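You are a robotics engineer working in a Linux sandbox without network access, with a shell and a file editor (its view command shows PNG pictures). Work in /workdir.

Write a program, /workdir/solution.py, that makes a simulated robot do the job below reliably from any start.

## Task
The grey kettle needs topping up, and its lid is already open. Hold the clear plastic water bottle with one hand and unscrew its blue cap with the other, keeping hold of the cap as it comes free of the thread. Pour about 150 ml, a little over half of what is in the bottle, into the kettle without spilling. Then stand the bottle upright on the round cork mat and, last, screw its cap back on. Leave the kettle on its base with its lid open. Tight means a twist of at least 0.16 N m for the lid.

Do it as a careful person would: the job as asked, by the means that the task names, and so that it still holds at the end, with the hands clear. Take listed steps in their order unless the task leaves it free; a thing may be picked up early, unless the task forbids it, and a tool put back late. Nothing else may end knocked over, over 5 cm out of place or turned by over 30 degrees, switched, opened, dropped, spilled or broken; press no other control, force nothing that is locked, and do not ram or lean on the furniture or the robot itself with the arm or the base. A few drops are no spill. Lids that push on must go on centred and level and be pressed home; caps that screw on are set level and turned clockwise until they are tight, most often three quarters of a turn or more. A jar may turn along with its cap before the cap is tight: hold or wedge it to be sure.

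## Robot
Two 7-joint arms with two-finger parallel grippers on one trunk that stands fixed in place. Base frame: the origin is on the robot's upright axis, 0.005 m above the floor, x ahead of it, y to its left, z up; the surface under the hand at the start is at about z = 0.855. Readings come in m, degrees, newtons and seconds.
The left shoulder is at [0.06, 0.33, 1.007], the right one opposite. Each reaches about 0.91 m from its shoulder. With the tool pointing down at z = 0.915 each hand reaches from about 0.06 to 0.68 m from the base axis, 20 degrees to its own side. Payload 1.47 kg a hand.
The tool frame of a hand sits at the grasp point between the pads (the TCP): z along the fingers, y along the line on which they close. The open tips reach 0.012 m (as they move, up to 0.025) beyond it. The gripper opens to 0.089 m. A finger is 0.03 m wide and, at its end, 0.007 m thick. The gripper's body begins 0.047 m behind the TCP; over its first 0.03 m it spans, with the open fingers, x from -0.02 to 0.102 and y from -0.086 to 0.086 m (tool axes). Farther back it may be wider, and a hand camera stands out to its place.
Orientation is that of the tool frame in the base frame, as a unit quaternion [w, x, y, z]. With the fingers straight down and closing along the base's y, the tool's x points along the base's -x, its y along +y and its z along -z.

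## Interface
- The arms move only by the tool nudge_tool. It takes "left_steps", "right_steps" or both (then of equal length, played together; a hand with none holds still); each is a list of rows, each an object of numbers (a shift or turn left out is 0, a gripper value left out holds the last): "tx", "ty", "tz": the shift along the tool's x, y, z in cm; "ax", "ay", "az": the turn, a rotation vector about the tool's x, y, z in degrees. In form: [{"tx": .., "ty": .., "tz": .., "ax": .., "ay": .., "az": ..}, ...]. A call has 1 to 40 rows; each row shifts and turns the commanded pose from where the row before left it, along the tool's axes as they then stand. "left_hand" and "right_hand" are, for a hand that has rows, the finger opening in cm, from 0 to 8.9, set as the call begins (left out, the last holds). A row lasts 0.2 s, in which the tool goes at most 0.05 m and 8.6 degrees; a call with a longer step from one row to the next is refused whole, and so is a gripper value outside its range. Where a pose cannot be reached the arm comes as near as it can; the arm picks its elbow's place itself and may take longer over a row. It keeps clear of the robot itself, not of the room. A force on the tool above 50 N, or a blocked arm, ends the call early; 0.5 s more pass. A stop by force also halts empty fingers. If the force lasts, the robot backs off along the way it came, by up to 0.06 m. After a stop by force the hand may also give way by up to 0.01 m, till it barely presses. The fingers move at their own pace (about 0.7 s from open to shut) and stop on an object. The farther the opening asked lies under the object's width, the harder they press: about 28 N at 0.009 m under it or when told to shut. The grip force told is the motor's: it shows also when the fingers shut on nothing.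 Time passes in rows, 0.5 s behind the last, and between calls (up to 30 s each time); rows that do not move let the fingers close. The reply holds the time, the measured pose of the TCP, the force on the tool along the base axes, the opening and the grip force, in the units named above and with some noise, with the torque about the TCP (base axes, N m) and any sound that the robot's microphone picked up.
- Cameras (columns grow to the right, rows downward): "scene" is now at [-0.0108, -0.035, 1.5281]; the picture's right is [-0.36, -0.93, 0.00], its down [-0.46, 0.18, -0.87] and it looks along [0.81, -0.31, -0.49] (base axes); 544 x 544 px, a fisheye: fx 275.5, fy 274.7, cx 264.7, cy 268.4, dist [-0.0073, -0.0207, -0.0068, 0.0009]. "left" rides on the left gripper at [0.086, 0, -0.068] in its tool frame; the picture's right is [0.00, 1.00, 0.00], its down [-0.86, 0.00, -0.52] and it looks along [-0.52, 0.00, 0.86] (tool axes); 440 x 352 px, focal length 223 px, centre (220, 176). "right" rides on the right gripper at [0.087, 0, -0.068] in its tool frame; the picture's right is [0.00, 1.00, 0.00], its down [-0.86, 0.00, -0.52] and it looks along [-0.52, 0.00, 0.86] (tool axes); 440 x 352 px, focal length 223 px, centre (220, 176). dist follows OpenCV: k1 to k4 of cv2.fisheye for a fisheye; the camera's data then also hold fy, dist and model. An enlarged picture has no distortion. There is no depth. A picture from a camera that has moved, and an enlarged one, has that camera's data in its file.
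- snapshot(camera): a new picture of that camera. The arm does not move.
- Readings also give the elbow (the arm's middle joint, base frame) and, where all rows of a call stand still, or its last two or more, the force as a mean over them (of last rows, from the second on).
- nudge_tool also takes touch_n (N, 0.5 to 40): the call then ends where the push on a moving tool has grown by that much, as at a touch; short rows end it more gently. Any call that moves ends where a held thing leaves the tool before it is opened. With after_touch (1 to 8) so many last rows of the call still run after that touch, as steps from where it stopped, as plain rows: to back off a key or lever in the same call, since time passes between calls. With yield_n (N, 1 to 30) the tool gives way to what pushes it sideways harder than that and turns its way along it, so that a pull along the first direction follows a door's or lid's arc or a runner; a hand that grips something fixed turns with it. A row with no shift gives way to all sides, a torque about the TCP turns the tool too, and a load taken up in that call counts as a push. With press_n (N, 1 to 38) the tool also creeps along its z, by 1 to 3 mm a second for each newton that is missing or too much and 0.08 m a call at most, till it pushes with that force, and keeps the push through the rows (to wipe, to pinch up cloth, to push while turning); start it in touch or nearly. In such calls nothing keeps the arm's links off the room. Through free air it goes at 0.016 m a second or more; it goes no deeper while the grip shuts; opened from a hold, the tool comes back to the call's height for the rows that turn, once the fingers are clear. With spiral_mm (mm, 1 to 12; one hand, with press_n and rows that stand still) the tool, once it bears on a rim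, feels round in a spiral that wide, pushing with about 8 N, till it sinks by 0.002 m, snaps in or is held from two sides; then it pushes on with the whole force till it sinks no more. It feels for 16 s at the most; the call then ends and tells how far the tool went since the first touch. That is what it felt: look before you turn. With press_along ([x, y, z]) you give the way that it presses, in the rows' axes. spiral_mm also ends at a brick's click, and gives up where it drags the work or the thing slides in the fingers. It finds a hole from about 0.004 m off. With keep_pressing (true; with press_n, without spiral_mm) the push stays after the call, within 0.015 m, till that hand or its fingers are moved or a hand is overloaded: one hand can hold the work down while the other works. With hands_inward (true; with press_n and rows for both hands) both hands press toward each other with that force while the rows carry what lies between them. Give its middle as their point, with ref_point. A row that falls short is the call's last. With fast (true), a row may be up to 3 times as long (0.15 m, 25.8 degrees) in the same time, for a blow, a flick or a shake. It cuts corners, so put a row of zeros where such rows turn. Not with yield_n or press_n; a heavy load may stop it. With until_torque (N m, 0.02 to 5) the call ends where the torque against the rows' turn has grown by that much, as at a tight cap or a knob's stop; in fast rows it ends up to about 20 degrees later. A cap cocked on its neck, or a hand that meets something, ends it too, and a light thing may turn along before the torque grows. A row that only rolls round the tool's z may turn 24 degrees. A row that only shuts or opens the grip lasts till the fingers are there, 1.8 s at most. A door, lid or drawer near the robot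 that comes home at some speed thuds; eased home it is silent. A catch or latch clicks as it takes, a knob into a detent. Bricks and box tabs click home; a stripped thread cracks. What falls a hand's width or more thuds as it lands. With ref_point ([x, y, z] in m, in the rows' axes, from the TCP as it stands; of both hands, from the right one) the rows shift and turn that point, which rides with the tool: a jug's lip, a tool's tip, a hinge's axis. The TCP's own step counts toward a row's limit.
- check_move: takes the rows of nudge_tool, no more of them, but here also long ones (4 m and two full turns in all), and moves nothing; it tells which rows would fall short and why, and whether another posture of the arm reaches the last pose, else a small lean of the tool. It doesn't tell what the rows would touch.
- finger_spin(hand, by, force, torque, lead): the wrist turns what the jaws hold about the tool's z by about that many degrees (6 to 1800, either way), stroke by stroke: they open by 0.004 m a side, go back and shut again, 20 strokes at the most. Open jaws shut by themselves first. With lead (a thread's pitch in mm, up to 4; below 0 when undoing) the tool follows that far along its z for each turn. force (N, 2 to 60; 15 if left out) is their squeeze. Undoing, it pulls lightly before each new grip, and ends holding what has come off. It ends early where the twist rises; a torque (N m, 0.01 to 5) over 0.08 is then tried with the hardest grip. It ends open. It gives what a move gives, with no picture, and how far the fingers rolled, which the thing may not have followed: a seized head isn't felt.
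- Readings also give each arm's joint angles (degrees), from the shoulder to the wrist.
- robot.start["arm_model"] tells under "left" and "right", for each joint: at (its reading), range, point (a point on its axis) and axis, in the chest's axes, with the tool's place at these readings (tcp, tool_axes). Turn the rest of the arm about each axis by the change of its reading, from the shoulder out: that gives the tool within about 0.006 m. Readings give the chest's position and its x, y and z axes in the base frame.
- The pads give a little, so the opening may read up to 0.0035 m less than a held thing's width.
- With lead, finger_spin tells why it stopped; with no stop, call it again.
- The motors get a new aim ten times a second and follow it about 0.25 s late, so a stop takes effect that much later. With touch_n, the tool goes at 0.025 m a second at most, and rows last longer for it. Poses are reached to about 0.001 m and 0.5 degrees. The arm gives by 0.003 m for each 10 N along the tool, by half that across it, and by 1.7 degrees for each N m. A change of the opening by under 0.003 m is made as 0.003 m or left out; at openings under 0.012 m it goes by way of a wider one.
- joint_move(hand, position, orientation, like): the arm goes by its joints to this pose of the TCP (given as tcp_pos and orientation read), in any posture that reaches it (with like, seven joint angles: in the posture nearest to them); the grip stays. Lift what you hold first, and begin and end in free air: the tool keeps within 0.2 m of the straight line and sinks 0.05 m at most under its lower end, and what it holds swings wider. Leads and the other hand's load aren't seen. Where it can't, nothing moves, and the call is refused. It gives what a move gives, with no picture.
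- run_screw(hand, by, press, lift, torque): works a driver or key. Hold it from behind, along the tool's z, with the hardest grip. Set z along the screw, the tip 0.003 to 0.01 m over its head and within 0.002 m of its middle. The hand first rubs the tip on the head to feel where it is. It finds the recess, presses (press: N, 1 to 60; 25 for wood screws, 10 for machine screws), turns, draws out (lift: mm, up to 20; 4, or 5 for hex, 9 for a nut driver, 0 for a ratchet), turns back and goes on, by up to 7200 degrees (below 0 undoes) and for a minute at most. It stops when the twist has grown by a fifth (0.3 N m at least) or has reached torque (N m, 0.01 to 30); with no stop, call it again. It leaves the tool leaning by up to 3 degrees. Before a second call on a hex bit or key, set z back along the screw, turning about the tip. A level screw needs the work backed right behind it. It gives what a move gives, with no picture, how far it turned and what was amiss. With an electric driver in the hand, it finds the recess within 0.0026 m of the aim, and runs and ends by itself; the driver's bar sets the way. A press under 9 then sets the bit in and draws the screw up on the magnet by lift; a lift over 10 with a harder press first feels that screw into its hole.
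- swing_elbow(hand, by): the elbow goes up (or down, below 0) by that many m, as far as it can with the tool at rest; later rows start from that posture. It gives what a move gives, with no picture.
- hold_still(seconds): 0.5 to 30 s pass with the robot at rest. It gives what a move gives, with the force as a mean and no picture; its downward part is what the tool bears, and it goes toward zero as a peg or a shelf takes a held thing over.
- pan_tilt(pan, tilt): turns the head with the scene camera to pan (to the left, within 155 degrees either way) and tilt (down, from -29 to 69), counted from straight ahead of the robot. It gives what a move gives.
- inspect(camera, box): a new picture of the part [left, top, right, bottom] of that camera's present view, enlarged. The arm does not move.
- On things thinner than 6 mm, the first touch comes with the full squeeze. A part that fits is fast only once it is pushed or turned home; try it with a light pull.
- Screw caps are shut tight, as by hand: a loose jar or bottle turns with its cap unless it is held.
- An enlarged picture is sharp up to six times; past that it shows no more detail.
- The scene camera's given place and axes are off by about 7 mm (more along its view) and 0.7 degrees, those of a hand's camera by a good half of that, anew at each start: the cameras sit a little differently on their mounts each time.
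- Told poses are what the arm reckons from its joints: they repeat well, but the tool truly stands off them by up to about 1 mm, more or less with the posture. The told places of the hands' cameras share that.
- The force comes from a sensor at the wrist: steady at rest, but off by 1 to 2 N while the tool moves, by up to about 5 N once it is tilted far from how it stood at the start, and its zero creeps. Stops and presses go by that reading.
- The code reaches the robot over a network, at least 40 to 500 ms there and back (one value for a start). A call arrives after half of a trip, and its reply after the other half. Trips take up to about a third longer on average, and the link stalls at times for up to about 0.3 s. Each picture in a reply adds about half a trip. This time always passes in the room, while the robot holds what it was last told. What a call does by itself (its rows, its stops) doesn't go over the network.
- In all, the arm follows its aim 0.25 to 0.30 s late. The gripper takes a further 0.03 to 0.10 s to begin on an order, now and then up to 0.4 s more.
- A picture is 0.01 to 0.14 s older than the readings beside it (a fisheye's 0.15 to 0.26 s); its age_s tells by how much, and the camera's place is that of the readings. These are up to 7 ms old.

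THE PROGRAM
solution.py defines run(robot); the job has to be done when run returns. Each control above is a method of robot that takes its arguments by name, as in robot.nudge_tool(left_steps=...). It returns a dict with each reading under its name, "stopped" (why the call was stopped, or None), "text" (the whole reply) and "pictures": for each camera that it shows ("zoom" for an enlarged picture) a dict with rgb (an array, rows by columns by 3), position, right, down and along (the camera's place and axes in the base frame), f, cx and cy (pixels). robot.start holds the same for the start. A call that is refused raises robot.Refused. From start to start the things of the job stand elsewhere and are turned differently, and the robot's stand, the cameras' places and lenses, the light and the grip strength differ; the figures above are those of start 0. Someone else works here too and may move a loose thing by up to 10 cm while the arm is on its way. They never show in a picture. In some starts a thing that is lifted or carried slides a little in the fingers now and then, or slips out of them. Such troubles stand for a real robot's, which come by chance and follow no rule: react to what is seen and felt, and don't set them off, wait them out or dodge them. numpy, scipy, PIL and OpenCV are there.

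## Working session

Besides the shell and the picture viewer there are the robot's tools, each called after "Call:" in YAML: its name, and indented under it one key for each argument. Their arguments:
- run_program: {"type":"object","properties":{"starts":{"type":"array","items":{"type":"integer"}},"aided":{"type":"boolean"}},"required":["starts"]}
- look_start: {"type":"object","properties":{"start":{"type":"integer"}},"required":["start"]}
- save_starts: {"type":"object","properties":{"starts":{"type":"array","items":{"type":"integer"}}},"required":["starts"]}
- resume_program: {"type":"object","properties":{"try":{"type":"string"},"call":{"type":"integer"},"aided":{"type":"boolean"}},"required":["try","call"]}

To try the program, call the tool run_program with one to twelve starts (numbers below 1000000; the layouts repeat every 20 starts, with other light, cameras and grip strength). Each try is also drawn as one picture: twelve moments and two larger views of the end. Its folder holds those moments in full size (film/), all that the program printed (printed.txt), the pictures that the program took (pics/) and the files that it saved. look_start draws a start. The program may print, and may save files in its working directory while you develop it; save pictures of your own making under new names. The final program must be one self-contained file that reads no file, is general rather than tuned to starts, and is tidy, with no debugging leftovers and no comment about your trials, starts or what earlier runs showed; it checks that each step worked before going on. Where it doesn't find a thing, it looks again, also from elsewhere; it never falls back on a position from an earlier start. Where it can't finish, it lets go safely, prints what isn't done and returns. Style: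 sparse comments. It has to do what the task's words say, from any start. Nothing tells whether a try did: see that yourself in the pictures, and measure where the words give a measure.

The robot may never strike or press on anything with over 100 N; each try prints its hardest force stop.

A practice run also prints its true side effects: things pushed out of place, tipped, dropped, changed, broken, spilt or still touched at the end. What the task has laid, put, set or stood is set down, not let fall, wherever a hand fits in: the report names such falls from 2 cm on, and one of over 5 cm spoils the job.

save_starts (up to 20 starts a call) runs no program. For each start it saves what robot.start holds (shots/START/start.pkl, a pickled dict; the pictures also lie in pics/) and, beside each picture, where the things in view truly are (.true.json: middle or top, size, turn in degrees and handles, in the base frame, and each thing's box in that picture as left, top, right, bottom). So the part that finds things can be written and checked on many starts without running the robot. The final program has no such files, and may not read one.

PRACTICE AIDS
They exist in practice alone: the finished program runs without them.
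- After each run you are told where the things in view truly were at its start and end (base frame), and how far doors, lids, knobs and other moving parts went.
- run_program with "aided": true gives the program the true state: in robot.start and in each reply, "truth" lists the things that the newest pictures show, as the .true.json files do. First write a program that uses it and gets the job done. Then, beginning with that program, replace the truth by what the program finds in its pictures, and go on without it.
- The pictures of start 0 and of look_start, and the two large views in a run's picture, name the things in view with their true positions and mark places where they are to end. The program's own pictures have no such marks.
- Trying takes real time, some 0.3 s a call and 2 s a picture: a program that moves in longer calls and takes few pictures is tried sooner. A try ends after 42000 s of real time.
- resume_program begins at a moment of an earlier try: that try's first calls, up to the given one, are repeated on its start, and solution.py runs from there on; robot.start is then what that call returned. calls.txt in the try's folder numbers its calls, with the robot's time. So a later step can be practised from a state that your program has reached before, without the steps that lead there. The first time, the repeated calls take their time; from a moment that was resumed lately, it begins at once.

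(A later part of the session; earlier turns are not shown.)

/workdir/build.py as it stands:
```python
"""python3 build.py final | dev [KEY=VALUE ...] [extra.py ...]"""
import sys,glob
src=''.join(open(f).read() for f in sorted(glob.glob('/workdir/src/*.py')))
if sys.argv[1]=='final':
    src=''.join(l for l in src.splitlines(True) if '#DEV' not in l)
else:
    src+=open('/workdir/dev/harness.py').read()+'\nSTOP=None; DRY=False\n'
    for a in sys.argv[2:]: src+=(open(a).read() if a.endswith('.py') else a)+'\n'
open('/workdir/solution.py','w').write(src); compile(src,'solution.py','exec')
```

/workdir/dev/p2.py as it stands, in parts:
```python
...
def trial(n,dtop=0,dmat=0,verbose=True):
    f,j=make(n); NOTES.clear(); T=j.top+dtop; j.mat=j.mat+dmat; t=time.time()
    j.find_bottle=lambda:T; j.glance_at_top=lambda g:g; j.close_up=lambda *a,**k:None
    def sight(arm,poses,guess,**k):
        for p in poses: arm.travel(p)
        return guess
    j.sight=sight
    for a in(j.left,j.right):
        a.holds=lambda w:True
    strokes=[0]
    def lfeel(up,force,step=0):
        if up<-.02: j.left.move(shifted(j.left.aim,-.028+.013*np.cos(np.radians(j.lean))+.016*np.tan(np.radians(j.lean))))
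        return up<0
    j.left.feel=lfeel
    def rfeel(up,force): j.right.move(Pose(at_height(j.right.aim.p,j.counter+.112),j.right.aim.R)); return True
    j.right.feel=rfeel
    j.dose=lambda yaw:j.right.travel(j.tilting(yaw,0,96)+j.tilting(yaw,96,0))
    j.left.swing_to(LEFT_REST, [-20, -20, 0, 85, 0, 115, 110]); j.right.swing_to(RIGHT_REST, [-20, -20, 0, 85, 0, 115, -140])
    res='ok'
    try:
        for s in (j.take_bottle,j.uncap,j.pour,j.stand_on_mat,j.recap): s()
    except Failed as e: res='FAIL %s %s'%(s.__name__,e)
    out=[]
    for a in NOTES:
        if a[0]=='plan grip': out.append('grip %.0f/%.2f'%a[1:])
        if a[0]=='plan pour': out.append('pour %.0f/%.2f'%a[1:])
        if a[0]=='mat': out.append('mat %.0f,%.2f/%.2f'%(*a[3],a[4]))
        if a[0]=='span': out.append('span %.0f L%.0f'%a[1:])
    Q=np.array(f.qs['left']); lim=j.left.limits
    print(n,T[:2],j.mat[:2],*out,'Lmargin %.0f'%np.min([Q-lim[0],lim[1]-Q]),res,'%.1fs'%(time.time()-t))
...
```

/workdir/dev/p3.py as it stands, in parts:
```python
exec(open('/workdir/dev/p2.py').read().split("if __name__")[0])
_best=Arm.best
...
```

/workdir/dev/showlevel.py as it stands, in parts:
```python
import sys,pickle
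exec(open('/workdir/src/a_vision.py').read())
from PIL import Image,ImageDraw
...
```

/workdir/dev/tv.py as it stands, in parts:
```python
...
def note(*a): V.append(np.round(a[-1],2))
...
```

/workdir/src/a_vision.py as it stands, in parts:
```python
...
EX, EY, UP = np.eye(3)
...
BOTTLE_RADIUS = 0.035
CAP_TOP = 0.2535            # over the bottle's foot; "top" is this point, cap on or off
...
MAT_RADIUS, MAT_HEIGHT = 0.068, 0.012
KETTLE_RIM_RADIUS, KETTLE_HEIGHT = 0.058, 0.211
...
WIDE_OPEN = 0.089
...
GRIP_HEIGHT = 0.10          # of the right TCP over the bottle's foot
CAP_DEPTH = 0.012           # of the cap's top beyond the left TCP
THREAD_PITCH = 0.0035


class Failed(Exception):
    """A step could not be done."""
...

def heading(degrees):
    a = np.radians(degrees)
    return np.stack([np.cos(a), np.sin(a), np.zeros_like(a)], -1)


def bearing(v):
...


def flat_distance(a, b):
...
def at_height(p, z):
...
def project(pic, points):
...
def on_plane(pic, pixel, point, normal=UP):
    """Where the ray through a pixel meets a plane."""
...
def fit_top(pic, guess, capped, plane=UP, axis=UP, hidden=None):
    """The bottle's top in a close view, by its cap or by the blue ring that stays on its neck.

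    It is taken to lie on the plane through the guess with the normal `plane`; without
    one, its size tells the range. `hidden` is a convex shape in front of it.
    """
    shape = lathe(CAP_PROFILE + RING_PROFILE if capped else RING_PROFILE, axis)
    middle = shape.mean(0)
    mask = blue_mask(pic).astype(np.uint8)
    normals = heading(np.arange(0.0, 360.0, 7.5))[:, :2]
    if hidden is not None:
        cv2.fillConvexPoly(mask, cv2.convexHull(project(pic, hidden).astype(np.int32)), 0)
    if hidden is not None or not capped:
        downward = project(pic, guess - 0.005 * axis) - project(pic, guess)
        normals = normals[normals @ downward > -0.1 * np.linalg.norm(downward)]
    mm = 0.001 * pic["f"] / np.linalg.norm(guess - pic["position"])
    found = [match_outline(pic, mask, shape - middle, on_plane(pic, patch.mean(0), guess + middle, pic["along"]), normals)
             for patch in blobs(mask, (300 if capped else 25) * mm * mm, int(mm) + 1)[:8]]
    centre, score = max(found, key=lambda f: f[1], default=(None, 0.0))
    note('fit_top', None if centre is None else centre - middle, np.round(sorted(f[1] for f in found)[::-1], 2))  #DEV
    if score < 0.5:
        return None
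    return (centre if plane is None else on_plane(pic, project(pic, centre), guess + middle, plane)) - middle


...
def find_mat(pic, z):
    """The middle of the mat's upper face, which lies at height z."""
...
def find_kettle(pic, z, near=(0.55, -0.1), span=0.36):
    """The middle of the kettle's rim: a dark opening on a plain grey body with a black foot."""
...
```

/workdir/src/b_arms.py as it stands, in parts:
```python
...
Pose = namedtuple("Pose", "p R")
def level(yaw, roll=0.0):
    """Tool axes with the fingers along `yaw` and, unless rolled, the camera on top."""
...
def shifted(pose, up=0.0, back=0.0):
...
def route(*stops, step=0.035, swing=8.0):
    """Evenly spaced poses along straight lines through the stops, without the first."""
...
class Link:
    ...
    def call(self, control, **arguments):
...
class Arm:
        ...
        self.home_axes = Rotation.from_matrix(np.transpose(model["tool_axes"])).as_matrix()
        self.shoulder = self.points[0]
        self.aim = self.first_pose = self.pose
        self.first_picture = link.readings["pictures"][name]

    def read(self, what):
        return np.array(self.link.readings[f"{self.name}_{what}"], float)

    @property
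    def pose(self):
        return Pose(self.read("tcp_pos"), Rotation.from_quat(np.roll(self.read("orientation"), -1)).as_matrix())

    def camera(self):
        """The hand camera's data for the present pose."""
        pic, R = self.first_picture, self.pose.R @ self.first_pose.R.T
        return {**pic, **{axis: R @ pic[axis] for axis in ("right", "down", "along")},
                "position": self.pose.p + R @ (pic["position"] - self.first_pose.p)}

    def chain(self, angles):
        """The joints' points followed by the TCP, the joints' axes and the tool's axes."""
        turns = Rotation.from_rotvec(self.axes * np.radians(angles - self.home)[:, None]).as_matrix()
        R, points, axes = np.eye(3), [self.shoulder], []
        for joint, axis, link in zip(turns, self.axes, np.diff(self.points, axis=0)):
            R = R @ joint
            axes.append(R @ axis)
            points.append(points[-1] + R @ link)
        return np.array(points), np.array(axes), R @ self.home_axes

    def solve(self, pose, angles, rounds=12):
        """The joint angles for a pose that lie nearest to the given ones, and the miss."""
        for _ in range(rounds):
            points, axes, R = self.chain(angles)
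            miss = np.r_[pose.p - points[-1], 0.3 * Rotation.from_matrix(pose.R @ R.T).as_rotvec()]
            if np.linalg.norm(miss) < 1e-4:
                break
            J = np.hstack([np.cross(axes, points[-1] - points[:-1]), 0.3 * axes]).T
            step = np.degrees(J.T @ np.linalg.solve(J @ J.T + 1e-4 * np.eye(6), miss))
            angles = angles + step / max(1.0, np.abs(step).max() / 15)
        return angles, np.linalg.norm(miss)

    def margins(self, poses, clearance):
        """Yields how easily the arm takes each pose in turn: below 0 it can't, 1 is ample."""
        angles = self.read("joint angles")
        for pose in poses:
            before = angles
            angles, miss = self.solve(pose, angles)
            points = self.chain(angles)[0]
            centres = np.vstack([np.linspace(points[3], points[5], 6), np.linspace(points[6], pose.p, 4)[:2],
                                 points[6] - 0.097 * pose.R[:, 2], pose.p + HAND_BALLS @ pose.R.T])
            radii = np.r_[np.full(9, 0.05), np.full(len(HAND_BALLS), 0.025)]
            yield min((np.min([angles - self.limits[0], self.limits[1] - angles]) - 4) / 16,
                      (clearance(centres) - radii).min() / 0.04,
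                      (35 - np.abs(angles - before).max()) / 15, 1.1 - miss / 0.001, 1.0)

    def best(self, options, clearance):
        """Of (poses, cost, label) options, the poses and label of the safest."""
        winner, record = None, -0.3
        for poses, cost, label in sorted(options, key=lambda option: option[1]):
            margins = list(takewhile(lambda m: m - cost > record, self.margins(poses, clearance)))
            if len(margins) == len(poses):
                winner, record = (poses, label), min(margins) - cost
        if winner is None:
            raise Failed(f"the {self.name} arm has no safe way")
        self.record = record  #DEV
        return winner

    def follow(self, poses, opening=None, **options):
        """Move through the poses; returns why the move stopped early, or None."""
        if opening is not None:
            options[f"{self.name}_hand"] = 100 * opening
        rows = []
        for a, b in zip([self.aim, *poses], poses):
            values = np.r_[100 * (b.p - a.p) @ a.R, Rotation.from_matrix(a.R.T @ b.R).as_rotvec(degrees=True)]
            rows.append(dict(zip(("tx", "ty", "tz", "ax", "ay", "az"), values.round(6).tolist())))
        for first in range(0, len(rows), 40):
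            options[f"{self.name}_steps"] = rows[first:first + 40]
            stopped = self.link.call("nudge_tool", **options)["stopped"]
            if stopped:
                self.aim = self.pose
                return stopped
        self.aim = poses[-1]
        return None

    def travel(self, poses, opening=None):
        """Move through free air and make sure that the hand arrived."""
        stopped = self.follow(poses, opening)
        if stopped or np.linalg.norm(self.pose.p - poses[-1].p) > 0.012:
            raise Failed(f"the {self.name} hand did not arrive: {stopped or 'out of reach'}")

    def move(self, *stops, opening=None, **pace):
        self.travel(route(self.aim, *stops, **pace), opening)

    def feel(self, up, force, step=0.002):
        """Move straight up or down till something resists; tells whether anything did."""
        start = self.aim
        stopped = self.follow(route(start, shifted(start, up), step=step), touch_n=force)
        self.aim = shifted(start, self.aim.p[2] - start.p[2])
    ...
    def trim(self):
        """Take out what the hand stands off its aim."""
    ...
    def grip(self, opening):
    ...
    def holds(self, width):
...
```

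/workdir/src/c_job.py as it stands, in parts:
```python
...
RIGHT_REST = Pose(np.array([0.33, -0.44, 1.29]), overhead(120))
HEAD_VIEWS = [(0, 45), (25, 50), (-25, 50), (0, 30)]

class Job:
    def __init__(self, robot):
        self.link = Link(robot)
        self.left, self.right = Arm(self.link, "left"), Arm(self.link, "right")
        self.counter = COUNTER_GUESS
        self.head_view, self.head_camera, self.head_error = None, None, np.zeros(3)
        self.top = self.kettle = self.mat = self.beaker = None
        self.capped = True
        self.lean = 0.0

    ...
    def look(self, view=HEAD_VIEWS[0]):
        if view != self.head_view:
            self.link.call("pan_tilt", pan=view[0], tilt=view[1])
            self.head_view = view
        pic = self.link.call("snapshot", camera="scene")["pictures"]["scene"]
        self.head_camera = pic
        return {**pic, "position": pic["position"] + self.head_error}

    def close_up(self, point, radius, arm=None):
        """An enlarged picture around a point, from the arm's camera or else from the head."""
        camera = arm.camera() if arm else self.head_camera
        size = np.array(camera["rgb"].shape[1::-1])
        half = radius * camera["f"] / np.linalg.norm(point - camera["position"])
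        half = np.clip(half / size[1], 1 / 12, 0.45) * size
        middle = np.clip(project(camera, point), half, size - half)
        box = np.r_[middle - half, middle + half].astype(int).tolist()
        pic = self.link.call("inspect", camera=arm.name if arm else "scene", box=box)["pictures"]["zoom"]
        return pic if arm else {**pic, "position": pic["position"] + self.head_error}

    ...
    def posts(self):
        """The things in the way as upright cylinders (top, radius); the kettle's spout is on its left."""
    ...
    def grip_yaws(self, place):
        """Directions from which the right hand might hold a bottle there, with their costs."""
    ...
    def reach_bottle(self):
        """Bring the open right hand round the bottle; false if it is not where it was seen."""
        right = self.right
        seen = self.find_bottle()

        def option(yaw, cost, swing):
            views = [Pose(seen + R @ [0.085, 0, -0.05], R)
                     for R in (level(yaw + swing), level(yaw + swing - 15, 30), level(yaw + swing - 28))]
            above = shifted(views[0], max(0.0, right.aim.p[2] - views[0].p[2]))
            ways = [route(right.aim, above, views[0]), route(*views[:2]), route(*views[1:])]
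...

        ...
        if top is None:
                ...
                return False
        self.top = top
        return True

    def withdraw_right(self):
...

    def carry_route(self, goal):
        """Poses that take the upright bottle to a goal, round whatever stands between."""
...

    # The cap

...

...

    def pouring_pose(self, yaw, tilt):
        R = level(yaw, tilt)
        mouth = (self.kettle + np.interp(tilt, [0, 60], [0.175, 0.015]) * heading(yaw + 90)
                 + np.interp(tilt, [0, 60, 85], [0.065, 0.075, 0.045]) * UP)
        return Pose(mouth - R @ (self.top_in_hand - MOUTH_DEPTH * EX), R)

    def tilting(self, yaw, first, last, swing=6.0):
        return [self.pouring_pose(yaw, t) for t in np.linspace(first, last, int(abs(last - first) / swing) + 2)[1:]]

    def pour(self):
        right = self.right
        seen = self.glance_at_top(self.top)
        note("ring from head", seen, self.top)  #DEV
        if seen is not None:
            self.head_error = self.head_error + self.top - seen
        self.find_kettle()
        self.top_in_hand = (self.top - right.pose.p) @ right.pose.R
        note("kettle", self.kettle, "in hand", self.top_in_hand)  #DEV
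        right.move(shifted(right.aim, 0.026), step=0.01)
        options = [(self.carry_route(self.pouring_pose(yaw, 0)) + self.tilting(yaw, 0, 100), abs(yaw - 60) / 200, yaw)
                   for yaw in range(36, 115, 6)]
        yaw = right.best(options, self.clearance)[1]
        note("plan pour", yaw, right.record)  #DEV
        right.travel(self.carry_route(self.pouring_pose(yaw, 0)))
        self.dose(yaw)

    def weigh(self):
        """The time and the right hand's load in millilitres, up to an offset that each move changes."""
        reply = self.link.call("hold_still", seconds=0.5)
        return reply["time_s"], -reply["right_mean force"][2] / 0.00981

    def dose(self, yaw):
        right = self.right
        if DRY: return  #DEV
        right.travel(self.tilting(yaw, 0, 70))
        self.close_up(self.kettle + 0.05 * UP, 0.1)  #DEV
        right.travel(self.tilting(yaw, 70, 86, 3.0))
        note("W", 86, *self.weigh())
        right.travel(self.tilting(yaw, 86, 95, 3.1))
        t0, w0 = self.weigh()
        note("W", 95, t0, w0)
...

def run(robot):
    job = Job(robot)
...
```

View /workdir/pics/a.png

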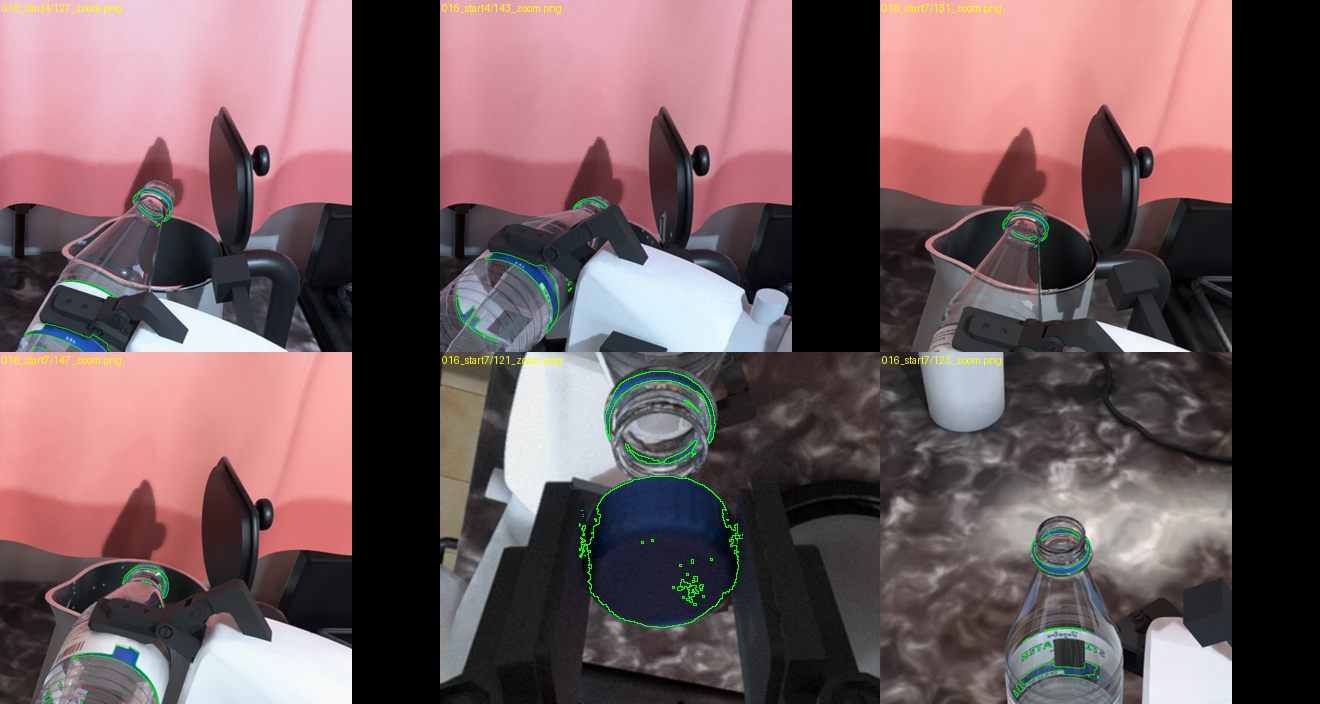

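```bash
cd /workdir && python3 - <<'EOF'
s=open('/workdir/src/a_vision.py').read()
s=s.replace('''        downward = project(pic, guess - 0.005 * axis) - project(pic, guess)
        normals = normals[normals @ downward > -0.1 * np.linalg.norm(downward)]
''','''        near_side = project(pic, guess + 0.01 * np.cross(axis, np.cross(axis, pic["along"]))) - project(pic, guess)
        normals = normals[normals @ unit(near_side) > -0.1]
''').replace('''def heading(degrees):''','''def unit(v):
    return v / np.linalg.norm(v)


def heading(degrees):''')
s=s.replace("THREAD_PITCH = 0.0035\n","THREAD_PITCH = 0.0035\nCARRY_HEIGHT = 0.038        # of the bottle's foot over the counter\nDOSE_ML = 150.0\n")
open('/workdir/src/a_vision.py','w').write(s)

s=open('/workdir/src/c_job.py').read()
s=s.replace("HEAD_VIEWS = ","TOP_IN_HAND = (CAP_TOP - GRIP_HEIGHT) * EX\nHEAD_VIEWS = ")
s=s.replace("        self.capped = True\n        self.lean","        self.top_in_hand = TOP_IN_HAND\n        self.capped = True\n        self.lean")
s=s.replace('''        self.top = top
        return True
''','''        self.top, self.counter = top, top[2] - CAP_TOP
        self.head_error += top - on_plane(self.head, project(self.head, seen), top)
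        return True
''')
s=s.replace('''        self.head_camera = pic
        return {**pic, "position": pic["position"] + self.head_error}
''','''        self.head_camera = pic
        return self.head

    @property
    def head(self):
        """The head's last picture, with its place corrected."""
        return {**self.head_camera, "position": self.head_camera["position"] + self.head_error}
''').replace("arm.camera() if arm else self.head_camera","arm.camera() if arm else self.head")
a=s.index('    def carry_route'); b=s.index('    # The cap')
s=s[:a]+'''    @property
    def held_top(self):
        return self.right.pose.p + self.right.pose.R @ self.top_in_hand

    @property
    def askew(self):
        """How far the bottle leans away from the right palm."""
        return np.degrees(np.arctan2(self.top_in_hand[2], self.top_in_hand[0]))

    def has_slid(self):
        """Look how the bottle sits in the right hand, and tell whether that has changed."""
        pose, guess = self.right.pose, self.held_top
        axis = unit(guess - pose.p)
        for radius in (0.07, 0.16):
            top = fit_top(self.close_up(guess - 0.02 * axis, radius), guess, self.capped, pose.R[:, 1], axis)
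            if top is not None:
                break
        else:
            raise Failed("the bottle's neck is not where the hand should hold it")
        slid = np.linalg.norm(top - guess) > 0.011
        note("hold", (top - pose.p) @ pose.R - TOP_IN_HAND, "SLID" if slid else "")  #DEV
        if slid:
            self.top_in_hand = (top - pose.p) @ pose.R
        return slid

    def holding(self, place, yaw):
        """The right hand's pose that carries the bottle over a place."""
        R = level(yaw)
        return Pose(at_height(place, self.counter + CARRY_HEIGHT + CAP_TOP - np.linalg.norm(self.top_in_hand)), R)

    def carry_route(self, goal):
        """Poses that take the upright bottle up and to a goal, round whatever stands between."""
        start = self.right.aim
        raised = Pose(at_height(start.p, goal.p[2]), start.R)
        poses = route(raised, goal, step=0.02, swing=6.0)
        for top, radius in self.posts():
            room = min(radius + 0.095, flat_distance(goal.p, top), flat_distance(start.p, top))
            poses = [Pose(p + max(0.0, room - flat_distance(p, top)) * heading(bearing(p - top)), R) for p, R in poses]
        return route(start, raised, *poses, step=0.03)

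    def carry_on(self, place, yaw):
        """Take the bottle one leg toward a place, with a fresh grip if it slides; true once it is there."""
        right, goal = self.right, self.holding(place, yaw)
        rise = goal.p[2] - right.aim.p[2]
        poses = self.carry_route(goal)
        leg = route(right.aim, shifted(right.aim, rise), step=0.01) if rise > 0.005 else poses[:max(10, len(poses) - 8)]
        stopped = right.follow(leg)
        slid = self.has_slid()
        on_edge = MAT_RADIUS - 0.032 < flat_distance(right.pose.p, self.mat) < MAT_RADIUS + 0.045
        if stopped or (self.top_in_hand is not TOP_IN_HAND and not on_edge):
            self.set_down()
            return False
        return rise <= 0.005 and len(leg) == len(poses) and not slid

    def set_down(self):
        """Lower the bottle till it stands, right it if it leans, and take a fresh grip."""
        right = self.right
        ground = self.counter + MAT_HEIGHT * (flat_distance(right.pose.p, self.mat) < MAT_RADIUS)
        gap = right.pose.p[2] + np.linalg.norm(self.top_in_hand) - CAP_TOP - ground
        if not right.feel(-max(gap, 0.0) - 0.02, 2.5, step=0.003):
            raise Failed("the bottle did not come to stand")
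        self.has_slid()
        for _ in range(4):
            if abs(self.askew) < 7:
                break
            over_foot = shifted(right.aim, back=(right.aim.p[2] - ground) * np.sin(np.radians(self.askew)))
            right.follow(route(right.aim, over_foot, step=0.003), press_n=9.0, press_along=[-1, 0, 0])
            right.aim = Pose(right.pose.p, right.aim.R)
            self.has_slid()
        right.grip(WIDE_OPEN)
        self.has_slid()
        note("set down", right.pose.p[2] - ground, self.top_in_hand)  #DEV
        right.move(shifted(right.aim, ground + GRIP_HEIGHT - right.aim.p[2], -self.top_in_hand[2]), step=0.015)
        right.trim()
        right.grip(2 * BOTTLE_RADIUS - 0.014)
        self.top_in_hand = TOP_IN_HAND
        self.top = self.held_top
        if not right.holds(2 * BOTTLE_RADIUS):
            raise Failed("the bottle got away")

'''+s[b:]
a=s.index('    def pouring_pose'); b=s.index('def run(robot)')
s=s[:a]+'''    def pouring_pose(self, yaw, tilt):
        R = level(yaw, tilt)
        upright = CARRY_HEIGHT + CAP_TOP - KETTLE_HEIGHT
        top = (self.kettle + np.interp(tilt, [0, 60], [0.175, 0.012]) * heading(yaw + 90)
               + np.interp(tilt, [0, 60, 85], [upright, 0.077, 0.045]) * UP)
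        return Pose(top - R @ self.top_in_hand, R)

    def tilting(self, yaw, first, last, swing=6.0):
        return [self.pouring_pose(yaw, t) for t in np.linspace(first, last, int(abs(last - first) / swing) + 2)[1:]]

    def pour(self):
        right = self.right
        self.find_kettle()
        note("kettle", self.kettle)  #DEV
        options = [(self.carry_route(self.pouring_pose(yaw, 0)) + self.tilting(yaw, 0, 100), abs(yaw - 60) / 200, yaw)
                   for yaw in range(36, 115, 6)]
        yaw = right.best(options, self.clearance)[1]
        note("plan pour", yaw, right.record)  #DEV
        place = self.pouring_pose(yaw, 0).p
        if not any(self.carry_on(place, yaw) for _ in range(12)):
            raise Failed("the bottle did not get to the kettle")
        find_kettle(self.close_up(self.kettle - 0.06 * UP, 0.17), self.kettle[2], self.kettle, 0.12)  #DEV
        right.travel(self.tilting(yaw, 0, 68))
        if self.has_slid():
            right.move(self.pouring_pose(yaw, 68), step=0.01)
        tilt = self.dose(yaw)
        right.travel(self.tilting(yaw, tilt, 0))

    def weigh(self):
        """The time and the right hand's load in millilitres, up to an offset that each move changes."""
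        reply = self.link.call("hold_still", seconds=0.5)
        return reply["time_s"], -reply["right_mean force"][2] / 0.00981

    def dose(self, yaw):
        if DRY: return 68  #DEV

    def stand_on_mat(self):
        right = self.right
        self.has_slid()
        self.find_mat()
        inward = heading(bearing(right.shoulder - self.mat))
        options = [(self.carry_route(self.holding(self.mat + offset * inward, yaw)), cost + 15 * offset, (offset, yaw))
                   for offset in (0.0, 0.01, 0.02) for yaw, cost in self.grip_yaws(self.mat)]
        offset, yaw = right.best(options, self.clearance)[1]
        note("mat", self.mat, "plan", (yaw, offset), right.record)  #DEV
        for _ in range(14):
            there = self.carry_on(self.mat + offset * inward, yaw)
            find_mat(self.look(), self.mat[2])
            if there:
                return self.set_down()
        raise Failed("the bottle did not get to the mat")


'''+s[b:]
open('/workdir/src/c_job.py','w').write(s)
s=open('/workdir/dev/p2.py').read()
s=s.replace("j.dose=lambda yaw:j.right.travel(j.tilting(yaw,0,96)+j.tilting(yaw,96,0))","j.dose=lambda yaw:j.right.travel(j.tilting(yaw,68,96)) or 96; j.has_slid=lambda:False; j.look=lambda:None; j.head_camera=f.start['pictures']['scene']; globals().update(find_kettle=lambda *a:None,find_mat=lambda *a:None)").replace("def rfeel(up,force):","def rfeel(up,force,step=0):")
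open('/workdir/dev/p2.py','w').write(s)
EOF
python3 dev/p2.py | cut -c1-150 | sed -n '1,3p;9p'; python3 build.py dev DRY=True
```

```text
0 [ 0.55 -0.03] [0.41 0.2 ] grip 56/0.35 span 75 L14 pour 36/0.43 mat 87,0.00/0.59 span 75 L14 Lmargin 37 ok 0.9s
1 [ 0.4  -0.02] [0.67 0.27] grip 84/0.91 span 75 L14 pour 60/0.72 mat 69,0.00/0.63 span 65 L14 Lmargin -43 ok 0.8s
2 [0.54 0.06] [0.33 0.11] grip 63/0.33 span 155 L0 pour 54/0.48 mat 82,0.00/0.58 span 155 L0 Lmargin 19 ok 0.8s
8 [0.41 0.04] [0.53 0.44] grip 71/1.00 span 155 L0 pour 60/0.72 mat 95,0.02/0.08 span 155 L0 Lmargin 19 ok 0.9s
```

Call:
run_program:
  starts: [7,0,42,43,45,46,48,52,53,54,56,58]
  aided: true

```text
start 7: the program ran to its end; ended at 136 s after 76 calls; force stops 0; side effects: none; picture: runs/017_start7/film.png
truly, at the start (base frame, m): large water bottle middle [0.342, 0.015, 0.991], turned 92.0 degrees; kettle middle [0.577, -0.262, 0.979], turned -91.0 degrees; cork trivet middle [0.418, 0.292, 0.872], turned -60.0 degrees; lid middle [0.342, 0.015, 1.113], turned 92.0 degrees; kettle lid middle [0.577, -0.284, 1.138], turned to 82.0 degrees (shut 0.0, open 82.0)
truly, at the end (base frame, m): large water bottle middle [0.419, 0.291, 1.003], turned 95.0 degrees; kettle middle [0.577, -0.262, 0.979], turned -91.0 degrees; cork trivet middle [0.418, 0.293, 0.872], turned -60.0 degrees; lid middle [0.419, 0.291, 1.125], turned 178.0 degrees; water heater igniter button middle [0.666, 0.582, 1.386], slid to -0.0 (shut 0.0, open 0.002); water heater knob middle [0.661, 0.677, 1.386], turned to 0.0 degrees (shut 0.0, open 170.0); plastic beaker middle [0.738, 0.118, 0.926], turned -91.0 degrees; seedling crate middle [0.8, 0.387, 1.041], turned -91.0 degrees
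truly, parts that move: kettle lid turns from 0 (shut) to 82 (open) degrees: 82 at the start, 82 to 82 on the way, 82 at the end; water heater igniter button slides from 0 (shut) to 2 (open) mm: -0 at the start, -0 to -0 on the way, -0 at the end; water heater knob turns from 0 (shut) to 170 (open) degrees: 0 at the start, 0 to 0 on the way, 0 at the end; kettle switch turns from 0 (shut) to 14 (open) degrees: 0 at the start, 0 to 0 on the way, 0 at the end; kitchen top drawer slides from 0 (shut) to 384 (open) mm: 0 at the start, 0 to 0 on the way, 0 at the end; water heater gas cock turns from 0 (shut) to 90 (open) degrees: -0 at the start, -0 to -0 on the way, -0 at the end

start 0: the program ran to its end; ended at 138 s after 100 calls; force stops 0; side effects: none; picture: runs/017_start0/film.png
truly, at the start (base frame, m): large water bottle middle [0.549, -0.025, 0.98], turned -75.0 degrees; kettle middle [0.565, -0.309, 0.969], turned -93.0 degrees; cork trivet middle [0.407, 0.201, 0.861], turned -28.0 degrees; kettle lid middle [0.565, -0.331, 1.127], turned to 82.0 degrees (shut 0.0, open 82.0); lid middle [0.549, -0.025, 1.102], turned -75.0 degrees; left curtain middle [0.702, -0.248, 1.474], its own corners [[0.71, 0.186, 1.028], [0.664, -0.685, 1.023], [0.682, -0.689, 1.926], [0.726, 0.174, 1.926]], 5% lying open; kettle switch middle [0.467, -0.327, 0.893], turned to 0.0 degrees (shut 0.0, open 14.0)
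truly, at the end (base frame, m): large water bottle middle [0.407, 0.207, 0.992], turned -43.0 degrees; kettle middle [0.565, -0.309, 0.969], turned -93.0 degrees; cork trivet middle [0.407, 0.202, 0.861], turned -28.0 degrees; lid middle [0.407, 0.207, 1.114], turned -47.0 degrees; water heater igniter button middle [0.685, 0.531, 1.375], slid to -0.0 (shut 0.0, open 0.002); plastic beaker middle [0.655, 0.07, 0.915], turned -93.0 degrees; water heater knob middle [0.684, 0.626, 1.375], turned to 0.0 degrees (shut 0.0, open 170.0); flower pot middle [0.435, 0.749, 1.021], turned -93.0 degrees
truly, parts that move: kettle lid turns from 0 (shut) to 82 (open) degrees: 82 at the start, 82 to 82 on the way, 82 at the end; kettle switch turns from 0 (shut) to 14 (open) degrees: 0 at the start, 0 to 0 on the way, 0 at the end; water heater igniter button slides from 0 (shut) to 2 (open) mm: -0 at the start, -0 to -0 on the way, -0 at the end; water heater knob turns from 0 (shut) to 170 (open) degrees: 0 at the start, 0 to 0 on the way, 0 at the end; cooker gas cock turns from 0 (shut) to 90 (open) degrees: 90 at the start, 90 to 90 on the way, 90 at the end; kitchen top drawer slides from 0 (shut) to 384 (open) mm: 0 at the start, 0 to 0 on the way, 0 at the end

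start 42: the program ran to its end; ended at 144 s after 78 calls; force stops 0; side effects: none; picture: runs/017_start42/film.png
truly, at the start (base frame, m): large water bottle middle [0.535, 0.06, 0.987], turned 9.0 degrees; kettle middle [0.571, -0.252, 0.976], turned -92.0 degrees; cork trivet middle [0.332, 0.112, 0.868], turned -60.0 degrees; lid middle [0.535, 0.06, 1.109], turned 9.0 degrees; kettle lid middle [0.571, -0.274, 1.134], turned to 82.0 degrees (shut 0.0, open 82.0); kettle switch middle [0.474, -0.273, 0.9], turned to 0.0 degrees (shut 0.0, open 14.0)
truly, at the end (base frame, m): large water bottle middle [0.338, 0.113, 0.999], turned 35.0 degrees; kettle middle [0.571, -0.252, 0.976], turned -92.0 degrees; cork trivet middle [0.332, 0.112, 0.868], turned -60.0 degrees; lid middle [0.338, 0.113, 1.121], turned 45.0 degrees; water heater igniter button middle [0.666, 0.592, 1.382], slid to -0.0 (shut 0.0, open 0.002); kettle lid middle [0.571, -0.274, 1.134], turned to 82.0 degrees (shut 0.0, open 82.0); water heater knob middle [0.662, 0.687, 1.382], turned to 0.0 degrees (shut 0.0, open 170.0)
truly, parts that move: kettle lid turns from 0 (shut) to 82 (open) degrees: 82 at the start, 82 to 82 on the way, 82 at the end; kettle switch turns from 0 (shut) to 14 (open) degrees: 0 at the start, 0 to 0 on the way, 0 at the end; water heater igniter button slides from 0 (shut) to 2 (open) mm: -0 at the start, -0 to -0 on the way, -0 at the end; water heater knob turns from 0 (shut) to 170 (open) degrees: 0 at the start, 0 to 0 on the way, 0 at the end; kitchen top drawer slides from 0 (shut) to 384 (open) mm: 0 at the start, 0 to 0 on the way, 0 at the end; cooker gas cock turns from 0 (shut) to 90 (open) degrees: 90 at the start,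 90 to 90 on the way, 90 at the end

start 43: the program ran to its end; ended at 76 s after 49 calls; force stops 0; side effects: big water bottle is still touched; big water bottle/cap is still touched; picture: runs/017_start43/film.png
truly, at the start (base frame, m): large water bottle middle [0.602, 0.124, 0.982], turned 127.0 degrees; kettle middle [0.56, -0.269, 0.971], turned -96.0 degrees; cork trivet middle [0.541, 0.344, 0.863], turned 161.0 degrees; lid middle [0.602, 0.124, 1.104], turned 127.0 degrees; kettle lid middle [0.559, -0.291, 1.129], turned to 82.0 degrees (shut 0.0, open 82.0)
truly, at the end (base frame, m): large water bottle middle [0.603, 0.124, 0.982], turned 126.0 degrees; kettle middle [0.56, -0.269, 0.971], turned -96.0 degrees; cork trivet middle [0.541, 0.344, 0.863], turned 161.0 degrees; lid middle [0.327, 0.419, 1.288], turned 26.0 degrees; plastic beaker middle [0.823, 0.128, 0.917], turned -96.0 degrees; kettle base cord middle [0.745, -0.081, 0.863]; seedling crate middle [0.837, 0.359, 1.032], turned -96.0 degrees; kettle base plug middle [0.902, -0.05, 0.927], turned -96.0 degrees; seedling crate middle [0.837, 0.359, 0.915], turned -96.0 degrees; kettle base middle [0.564, -0.238, 0.868], turned -96.0 degrees; cooker gas cock middle [0.869, -0.177, 0.965], turned to 90.0 degrees (shut 0.0, open 90.0); water heater igniter button middle [0.72, 0.564, 1.377], slid to -0.0 (shut 0.0, open 0.002); kettle switch middle [0.462, -0.283, 0.895], turned to 0.0 degrees (shut 0.0, open 14.0)
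truly, parts that move: kettle lid turns from 0 (shut) to 82 (open) degrees: 82 at the start, 82 to 82 on the way, 82 at the end; water heater igniter button slides from 0 (shut) to 2 (open) mm: -0 at the start, -0 to -0 on the way, -0 at the end; kettle switch turns from 0 (shut) to 14 (open) degrees: 0 at the start, 0 to 0 on the way, 0 at the end; water heater gas cock turns from 0 (shut) to 90 (open) degrees: -0 at the start, -0 to -0 on the way, -0 at the end; cooker gas cock turns from 0 (shut) to 90 (open) degrees: 90 at the start, 90 to 90 on the way, 90 at the end
Stopped: the right arm has no safe way. Not done: pour the water, stand the bottle on the mat, screw the cap back on.

start 45: the program ran to its end; ended at 146 s after 82 calls; force stops 0; side effects: none; picture: runs/017_start45/film.png
truly, at the start (base frame, m): large water bottle middle [0.504, 0.04, 0.98], turned -34.0 degrees; kettle middle [0.614, -0.165, 0.969], turned -85.0 degrees; cork trivet middle [0.548, 0.232, 0.861], turned 83.0 degrees; lid middle [0.504, 0.04, 1.102], turned -34.0 degrees; kettle lid middle [0.617, -0.187, 1.127], turned to 82.0 degrees (shut 0.0, open 82.0)
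truly, at the end (base frame, m): large water bottle middle [0.551, 0.232, 0.992], turned -22.0 degrees; kettle middle [0.614, -0.165, 0.969], turned -85.0 degrees; cork trivet middle [0.549, 0.233, 0.861], turned 83.0 degrees; lid middle [0.551, 0.232, 1.114], turned -107.0 degrees; plastic beaker middle [0.728, 0.23, 0.915], turned -85.0 degrees; kettle lid middle [0.617, -0.187, 1.127], turned to 82.0 degrees (shut 0.0, open 82.0); kettle base cord middle [0.759, 0.055, 0.861]; seedling crate middle [0.765, 0.505, 1.03], turned -85.0 degrees; left curtain middle [0.741, -0.085, 1.473], its own corners [[0.685, 0.346, 1.028], [0.767, -0.523, 1.023], [0.786, -0.524, 1.926], [0.703, 0.336, 1.925]], 5% lying open
truly, parts that move: kettle lid turns from 0 (shut) to 82 (open) degrees: 82 at the start, 82 to 82 on the way, 82 at the end; water heater igniter button slides from 0 (shut) to 2 (open) mm: -0 at the start, -0 to -0 on the way, -0 at the end; kettle switch turns from 0 (shut) to 14 (open) degrees: 0 at the start, 0 to 0 on the way, 0 at the end; kitchen top drawer slides from 0 (shut) to 384 (open) mm: 0 at the start, 0 to 0 on the way, 0 at the end; cooker gas cock turns from 0 (shut) to 90 (open) degrees: 90 at the start, 90 to 90 on the way, 90 at the end; water heater gas cock turns from 0 (shut) to 90 (open) degrees: -0 at the start, -0 to -0 on the way, -0 at the end

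start 46: the program ran to its end; ended at 131 s after 77 calls; force stops 0; side effects: none; picture: runs/017_start46/film.png
truly, at the start (base frame, m): large water bottle middle [0.576, 0.298, 0.981], turned 15.0 degrees; kettle middle [0.659, -0.18, 0.97], turned -90.0 degrees; cork trivet middle [0.395, 0.088, 0.862], turned 30.0 degrees; lid middle [0.576, 0.298, 1.103], turned 15.0 degrees; kettle lid middle [0.659, -0.202, 1.128], turned to 82.0 degrees (shut 0.0, open 82.0)
truly, at the end (base frame, m): large water bottle middle [0.395, 0.087, 0.993], turned 9.0 degrees; kettle middle [0.659, -0.18, 0.97], turned -90.0 degrees; cork trivet middle [0.395, 0.088, 0.862], turned 30.0 degrees; lid middle [0.395, 0.087, 1.115], turned 28.0 degrees; kettle lid middle [0.659, -0.202, 1.128], turned to 82.0 degrees (shut 0.0, open 82.0); kettle switch middle [0.562, -0.205, 0.894], turned to 0.0 degrees (shut 0.0, open 14.0)
truly, parts that move: kettle lid turns from 0 (shut) to 82 (open) degrees: 82 at the start, 82 to 82 on the way, 82 at the end; water heater gas cock turns from 0 (shut) to 90 (open) degrees: -0 at the start, -0 to -0 on the way, -0 at the end; water heater igniter button slides from 0 (shut) to 2 (open) mm: -0 at the start, -0 to -0 on the way, -0 at the end; kettle switch turns from 0 (shut) to 14 (open) degrees: 0 at the start, 0 to 0 on the way, 0 at the end; kitchen top drawer slides from 0 (shut) to 384 (open) mm: 0 at the start, 0 to 0 on the way, 0 at the end; cooker gas cock turns from 0 (shut) to 90 (open) degrees: 90 at the start, 90 to 90 on the way, 90 at the end

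start 48: the program ran to its end; ended at 145 s after 87 calls; force stops 0; side effects: none; picture: runs/017_start48/film.png
truly, at the start (base frame, m): large water bottle middle [0.406, 0.035, 0.982], turned -36.0 degrees; kettle middle [0.679, -0.216, 0.971], turned -88.0 degrees; cork trivet middle [0.525, 0.438, 0.863], turned 106.0 degrees; lid middle [0.406, 0.035, 1.104], turned -36.0 degrees; kettle lid middle [0.681, -0.237, 1.13], turned to 82.0 degrees (shut 0.0, open 82.0)
truly, at the end (base frame, m): large water bottle middle [0.521, 0.437, 0.994], turned -40.0 degrees; kettle middle [0.679, -0.216, 0.971], turned -88.0 degrees; cork trivet middle [0.525, 0.438, 0.863], turned 106.0 degrees; lid middle [0.521, 0.437, 1.117], turned 59.0 degrees; water heater igniter button middle [0.715, 0.632, 1.378], slid to -0.0 (shut 0.0, open 0.002); water heater gas cock middle [0.84, 0.574, 1.202], turned to -0.0 degrees (shut 0.0, open 90.0); seedling crate middle [0.861, 0.446, 1.033], turned -88.0 degrees; pot lid middle [0.583, 0.63, 0.875], turned -88.0 degrees; water heater knob middle [0.705, 0.727, 1.378], turned to 0.0 degrees (shut 0.0, open 170.0)
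truly, parts that move: kettle lid turns from 0 (shut) to 82 (open) degrees: 82 at the start, 82 to 82 on the way, 82 at the end; water heater igniter button slides from 0 (shut) to 2 (open) mm: -0 at the start, -0 to -0 on the way, -0 at the end; kettle switch turns from 0 (shut) to 14 (open) degrees: 0 at the start, 0 to 0 on the way, 0 at the end; kitchen top drawer slides from 0 (shut) to 384 (open) mm: 0 at the start, 0 to 0 on the way, 0 at the end; cooker gas cock turns from 0 (shut) to 90 (open) degrees: 90 at the start, 90 to 90 on the way, 90 at the end; kitchen third drawer slides from 0 (shut) to 384 (open) mm: 0 at the start, 0 to 0 on the way, 0 at the end; water heater gas cock turns from 0 (shut) to 90 (open) degrees: -0 at the start, -0 to -0 on the way, -0 at the end; water heater knob turns from 0 (shut) to 170 (open) degrees: 0 at the start, 0 to 0 on the way, 0 at the end

start 52: the program ran to its end; ended at 143 s after 90 calls; force stops 0; side effects: none; picture: runs/017_start52/film.png
truly, at the start (base frame, m): large water bottle middle [0.559, 0.086, 0.988], turned 157.0 degrees; kettle middle [0.616, -0.195, 0.977], turned -91.0 degrees; cork trivet middle [0.411, 0.346, 0.869], turned 73.0 degrees; lid middle [0.559, 0.086, 1.11], turned 157.0 degrees; kettle lid middle [0.616, -0.216, 1.135], turned to 82.0 degrees (shut 0.0, open 82.0)
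truly, at the end (base frame, m): large water bottle middle [0.411, 0.354, 1.0], turned -169.0 degrees; kettle middle [0.616, -0.195, 0.977], turned -91.0 degrees; cork trivet middle [0.411, 0.346, 0.869], turned 73.0 degrees; lid middle [0.411, 0.354, 1.122], turned 105.0 degrees; plastic beaker middle [0.735, 0.187, 0.923], turned -91.0 degrees; water heater igniter button middle [0.703, 0.65, 1.383], slid to -0.0 (shut 0.0, open 0.002)
truly, parts that move: kettle lid turns from 0 (shut) to 82 (open) degrees: 82 at the start, 82 to 82 on the way, 82 at the end; water heater igniter button slides from 0 (shut) to 2 (open) mm: -0 at the start, -0 to -0 on the way, -0 at the end; kettle switch turns from 0 (shut) to 14 (open) degrees: 0 at the start, 0 to 0 on the way, 0 at the end; kitchen top drawer slides from 0 (shut) to 384 (open) mm: 0 at the start, 0 to 0 on the way, 0 at the end; cooker gas cock turns from 0 (shut) to 90 (open) degrees: 90 at the start, 90 to 90 on the way, 90 at the end

start 53: the program ran to its end; ended at 98 s after 65 calls; force stops 0; side effects: big water bottle is still touched; picture: runs/017_start53/film.png
truly, at the start (base frame, m): large water bottle middle [0.319, 0.139, 0.991], turned -131.0 degrees; kettle middle [0.577, -0.272, 0.98], turned -94.0 degrees; cork trivet middle [0.465, 0.181, 0.872], turned 178.0 degrees; lid middle [0.319, 0.139, 1.113], turned -131.0 degrees; kettle lid middle [0.576, -0.294, 1.138], turned to 82.0 degrees (shut 0.0, open 82.0)
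truly, at the end (base frame, m): large water bottle middle [0.465, 0.181, 1.003], turned -137.0 degrees; kettle middle [0.577, -0.272, 0.98], turned -94.0 degrees; cork trivet middle [0.465, 0.181, 0.872], turned 178.0 degrees; lid middle [0.444, 0.3, 0.874], turned 67.0 degrees; plastic beaker middle [0.737, 0.1, 0.926], turned -94.0 degrees; kettle base cord middle [0.755, -0.079, 0.872]; seedling crate middle [0.835, 0.363, 1.041], turned -94.0 degrees; seedling crate middle [0.835, 0.363, 0.924], turned -94.0 degrees; pot lid middle [0.581, 0.578, 0.884], turned -94.0 degrees; kettle base middle [0.579, -0.241, 0.877], turned -94.0 degrees
truly, parts that move: kettle lid turns from 0 (shut) to 82 (open) degrees: 82 at the start, 82 to 82 on the way, 82 at the end; kettle switch turns from 0 (shut) to 14 (open) degrees: 0 at the start, 0 to 0 on the way, 0 at the end; water heater igniter button slides from 0 (shut) to 2 (open) mm: -0 at the start, -0 to -0 on the way, -0 at the end; kitchen top drawer slides from 0 (shut) to 384 (open) mm: 0 at the start, 0 to 0 on the way, 0 at the end; kitchen third drawer slides from 0 (shut) to 384 (open) mm: 0 at the start, 0 to 0 on the way, 0 at the end
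Stopped: the left hand did not arrive: stopped in row 5 (left hand): the held thing left the tool; the commanded pose is now the measured one. Not done: screw the cap back on.

start 54: the program ran to its end; ended at 137 s after 88 calls; force stops 0; side effects: none; picture: runs/017_start54/film.png
truly, at the start (base frame, m): large water bottle middle [0.437, -0.111, 0.99], turned 139.0 degrees; kettle middle [0.587, -0.254, 0.979], turned -96.0 degrees; cork trivet middle [0.604, 0.197, 0.871], turned 15.0 degrees; lid middle [0.437, -0.111, 1.112], turned 139.0 degrees; kettle lid middle [0.586, -0.275, 1.138], turned to 82.0 degrees (shut 0.0, open 82.0)
truly, at the end (base frame, m): large water bottle middle [0.605, 0.193, 1.002], turned 144.0 degrees; kettle middle [0.587, -0.254, 0.979], turned -96.0 degrees; cork trivet middle [0.604, 0.197, 0.871], turned 14.0 degrees; lid middle [0.605, 0.193, 1.124], turned -151.0 degrees; plastic beaker middle [0.84, 0.053, 0.925], turned -96.0 degrees; seedling crate middle [0.862, 0.375, 1.041], turned -96.0 degrees; kettle lid middle [0.586, -0.275, 1.138], turned to 82.0 degrees (shut 0.0, open 82.0); kettle base cord middle [0.771, -0.065, 0.871]
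truly, parts that move: kettle lid turns from 0 (shut) to 82 (open) degrees: 82 at the start, 82 to 82 on the way, 82 at the end; kettle switch turns from 0 (shut) to 14 (open) degrees: 0 at the start, 0 to 0 on the way, 0 at the end; kitchen top drawer slides from 0 (shut) to 384 (open) mm: 0 at the start, 0 to 0 on the way, 0 at the end; kitchen third drawer slides from 0 (shut) to 384 (open) mm: 0 at the start, 0 to 0 on the way, 0 at the end; cooker gas cock turns from 0 (shut) to 90 (open) degrees: 90 at the start, 90 to 90 on the way, 90 at the end; water heater gas cock turns from 0 (shut) to 90 (open) degrees: -0 at the start, -0 to -0 on the way, -0 at the end

start 56: the program ran to its end; ended at 131 s after 78 calls; force stops 0; side effects: none; picture: runs/017_start56/film.png
truly, at the start (base frame, m): large water bottle middle [0.292, 0.071, 0.993], turned 109.0 degrees; kettle middle [0.597, -0.206, 0.982], turned -87.0 degrees; cork trivet middle [0.473, 0.243, 0.874], turned 161.0 degrees; lid middle [0.292, 0.071, 1.115], turned 109.0 degrees; kettle lid middle [0.598, -0.228, 1.14], turned to 82.0 degrees (shut 0.0, open 82.0)
truly, at the end (base frame, m): large water bottle middle [0.48, 0.248, 1.005], turned 98.0 degrees; kettle middle [0.597, -0.206, 0.982], turned -87.0 degrees; cork trivet middle [0.473, 0.243, 0.874], turned 161.0 degrees; lid middle [0.48, 0.248, 1.127], turned -171.0 degrees; plastic beaker middle [0.671, 0.183, 0.928], turned -87.0 degrees; water heater igniter button middle [0.618, 0.642, 1.388], slid to -0.0 (shut 0.0, open 0.002); seedling crate middle [0.767, 0.459, 1.043], turned -87.0 degrees; kettle lid middle [0.598, -0.228, 1.14], turned to 82.0 degrees (shut 0.0, open 82.0)
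truly, parts that move: kettle lid turns from 0 (shut) to 82 (open) degrees: 82 at the start, 82 to 82 on the way, 82 at the end; water heater igniter button slides from 0 (shut) to 2 (open) mm: -0 at the start, -0 to -0 on the way, -0 at the end; water heater knob turns from 0 (shut) to 170 (open) degrees: 0 at the start, 0 to 0 on the way, 0 at the end; kettle switch turns from 0 (shut) to 14 (open) degrees: 0 at the start, 0 to 0 on the way, 0 at the end; kitchen top drawer slides from 0 (shut) to 384 (open) mm: 0 at the start, 0 to 0 on the way, 0 at the end; cooker gas cock turns from 0 (shut) to 90 (open) degrees: 90 at the start, 90 to 90 on the way, 90 at the end; water heater gas cock turns from 0 (shut) to 90 (open) degrees: -0 at the start, -0 to -0 on the way, -0 at the end

start 58: the program ran to its end; ended at 124 s after 76 calls; force stops 0; side effects: none; picture: runs/017_start58/film.png
truly, at the start (base frame, m): large water bottle middle [0.34, -0.112, 0.993], turned -145.0 degrees; kettle middle [0.544, -0.306, 0.982], turned -96.0 degrees; cork trivet middle [0.545, 0.145, 0.874], turned 105.0 degrees; lid middle [0.34, -0.112, 1.115], turned -145.0 degrees; kettle lid middle [0.542, -0.328, 1.141], turned to 82.0 degrees (shut 0.0, open 82.0); left curtain middle [0.683, -0.252, 1.487], its own corners [[0.709, 0.182, 1.041], [0.626, -0.686, 1.036], [0.644, -0.691, 1.939], [0.725, 0.169, 1.939]], 5% lying open; kettle switch middle [0.445, -0.32, 0.906], turned to 0.0 degrees (shut 0.0, open 14.0)
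truly, at the end (base frame, m): large water bottle middle [0.549, 0.143, 1.005], turned -165.0 degrees; kettle middle [0.544, -0.306, 0.982], turned -96.0 degrees; cork trivet middle [0.545, 0.145, 0.874], turned 105.0 degrees; lid middle [0.549, 0.143, 1.127], turned -59.0 degrees; plastic beaker middle [0.719, 0.062, 0.928], turned -96.0 degrees; water heater igniter button middle [0.7, 0.528, 1.388], slid to -0.0 (shut 0.0, open 0.002); seedling crate middle [0.818, 0.323, 1.044], turned -96.0 degrees; kettle lid middle [0.542, -0.328, 1.141], turned to 82.0 degrees (shut 0.0, open 82.0); water heater knob middle [0.703, 0.623, 1.388], turned to 0.0 degrees (shut 0.0, open 170.0); kettle base cord middle [0.727, -0.117, 0.874]; flower pot middle [0.46, 0.756, 1.034], turned -96.0 degrees
truly, parts that move: kettle lid turns from 0 (shut) to 82 (open) degrees: 82 at the start, 82 to 82 on the way, 82 at the end; kettle switch turns from 0 (shut) to 14 (open) degrees: 0 at the start, 0 to 0 on the way, 0 at the end; water heater igniter button slides from 0 (shut) to 2 (open) mm: -0 at the start, -0 to -0 on the way, -0 at the end; water heater knob turns from 0 (shut) to 170 (open) degrees: 0 at the start, 0 to 0 on the way, 0 at the end; kitchen top drawer slides from 0 (shut) to 384 (open) mm: 0 at the start, 0 to 0 on the way, 0 at the end; kitchen third drawer slides from 0 (shut) to 384 (open) mm: 0 at the start, 0 to 0 on the way, 0 at the end; cooker gas cock turns from 0 (shut) to 90 (open) degrees: 90 at the start, 90 to 90 on the way, 90 at the end; water heater gas cock turns from 0 (shut) to 90 (open) degrees: -0 at the start, -0 to -0 on the way, -0 at the end
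```

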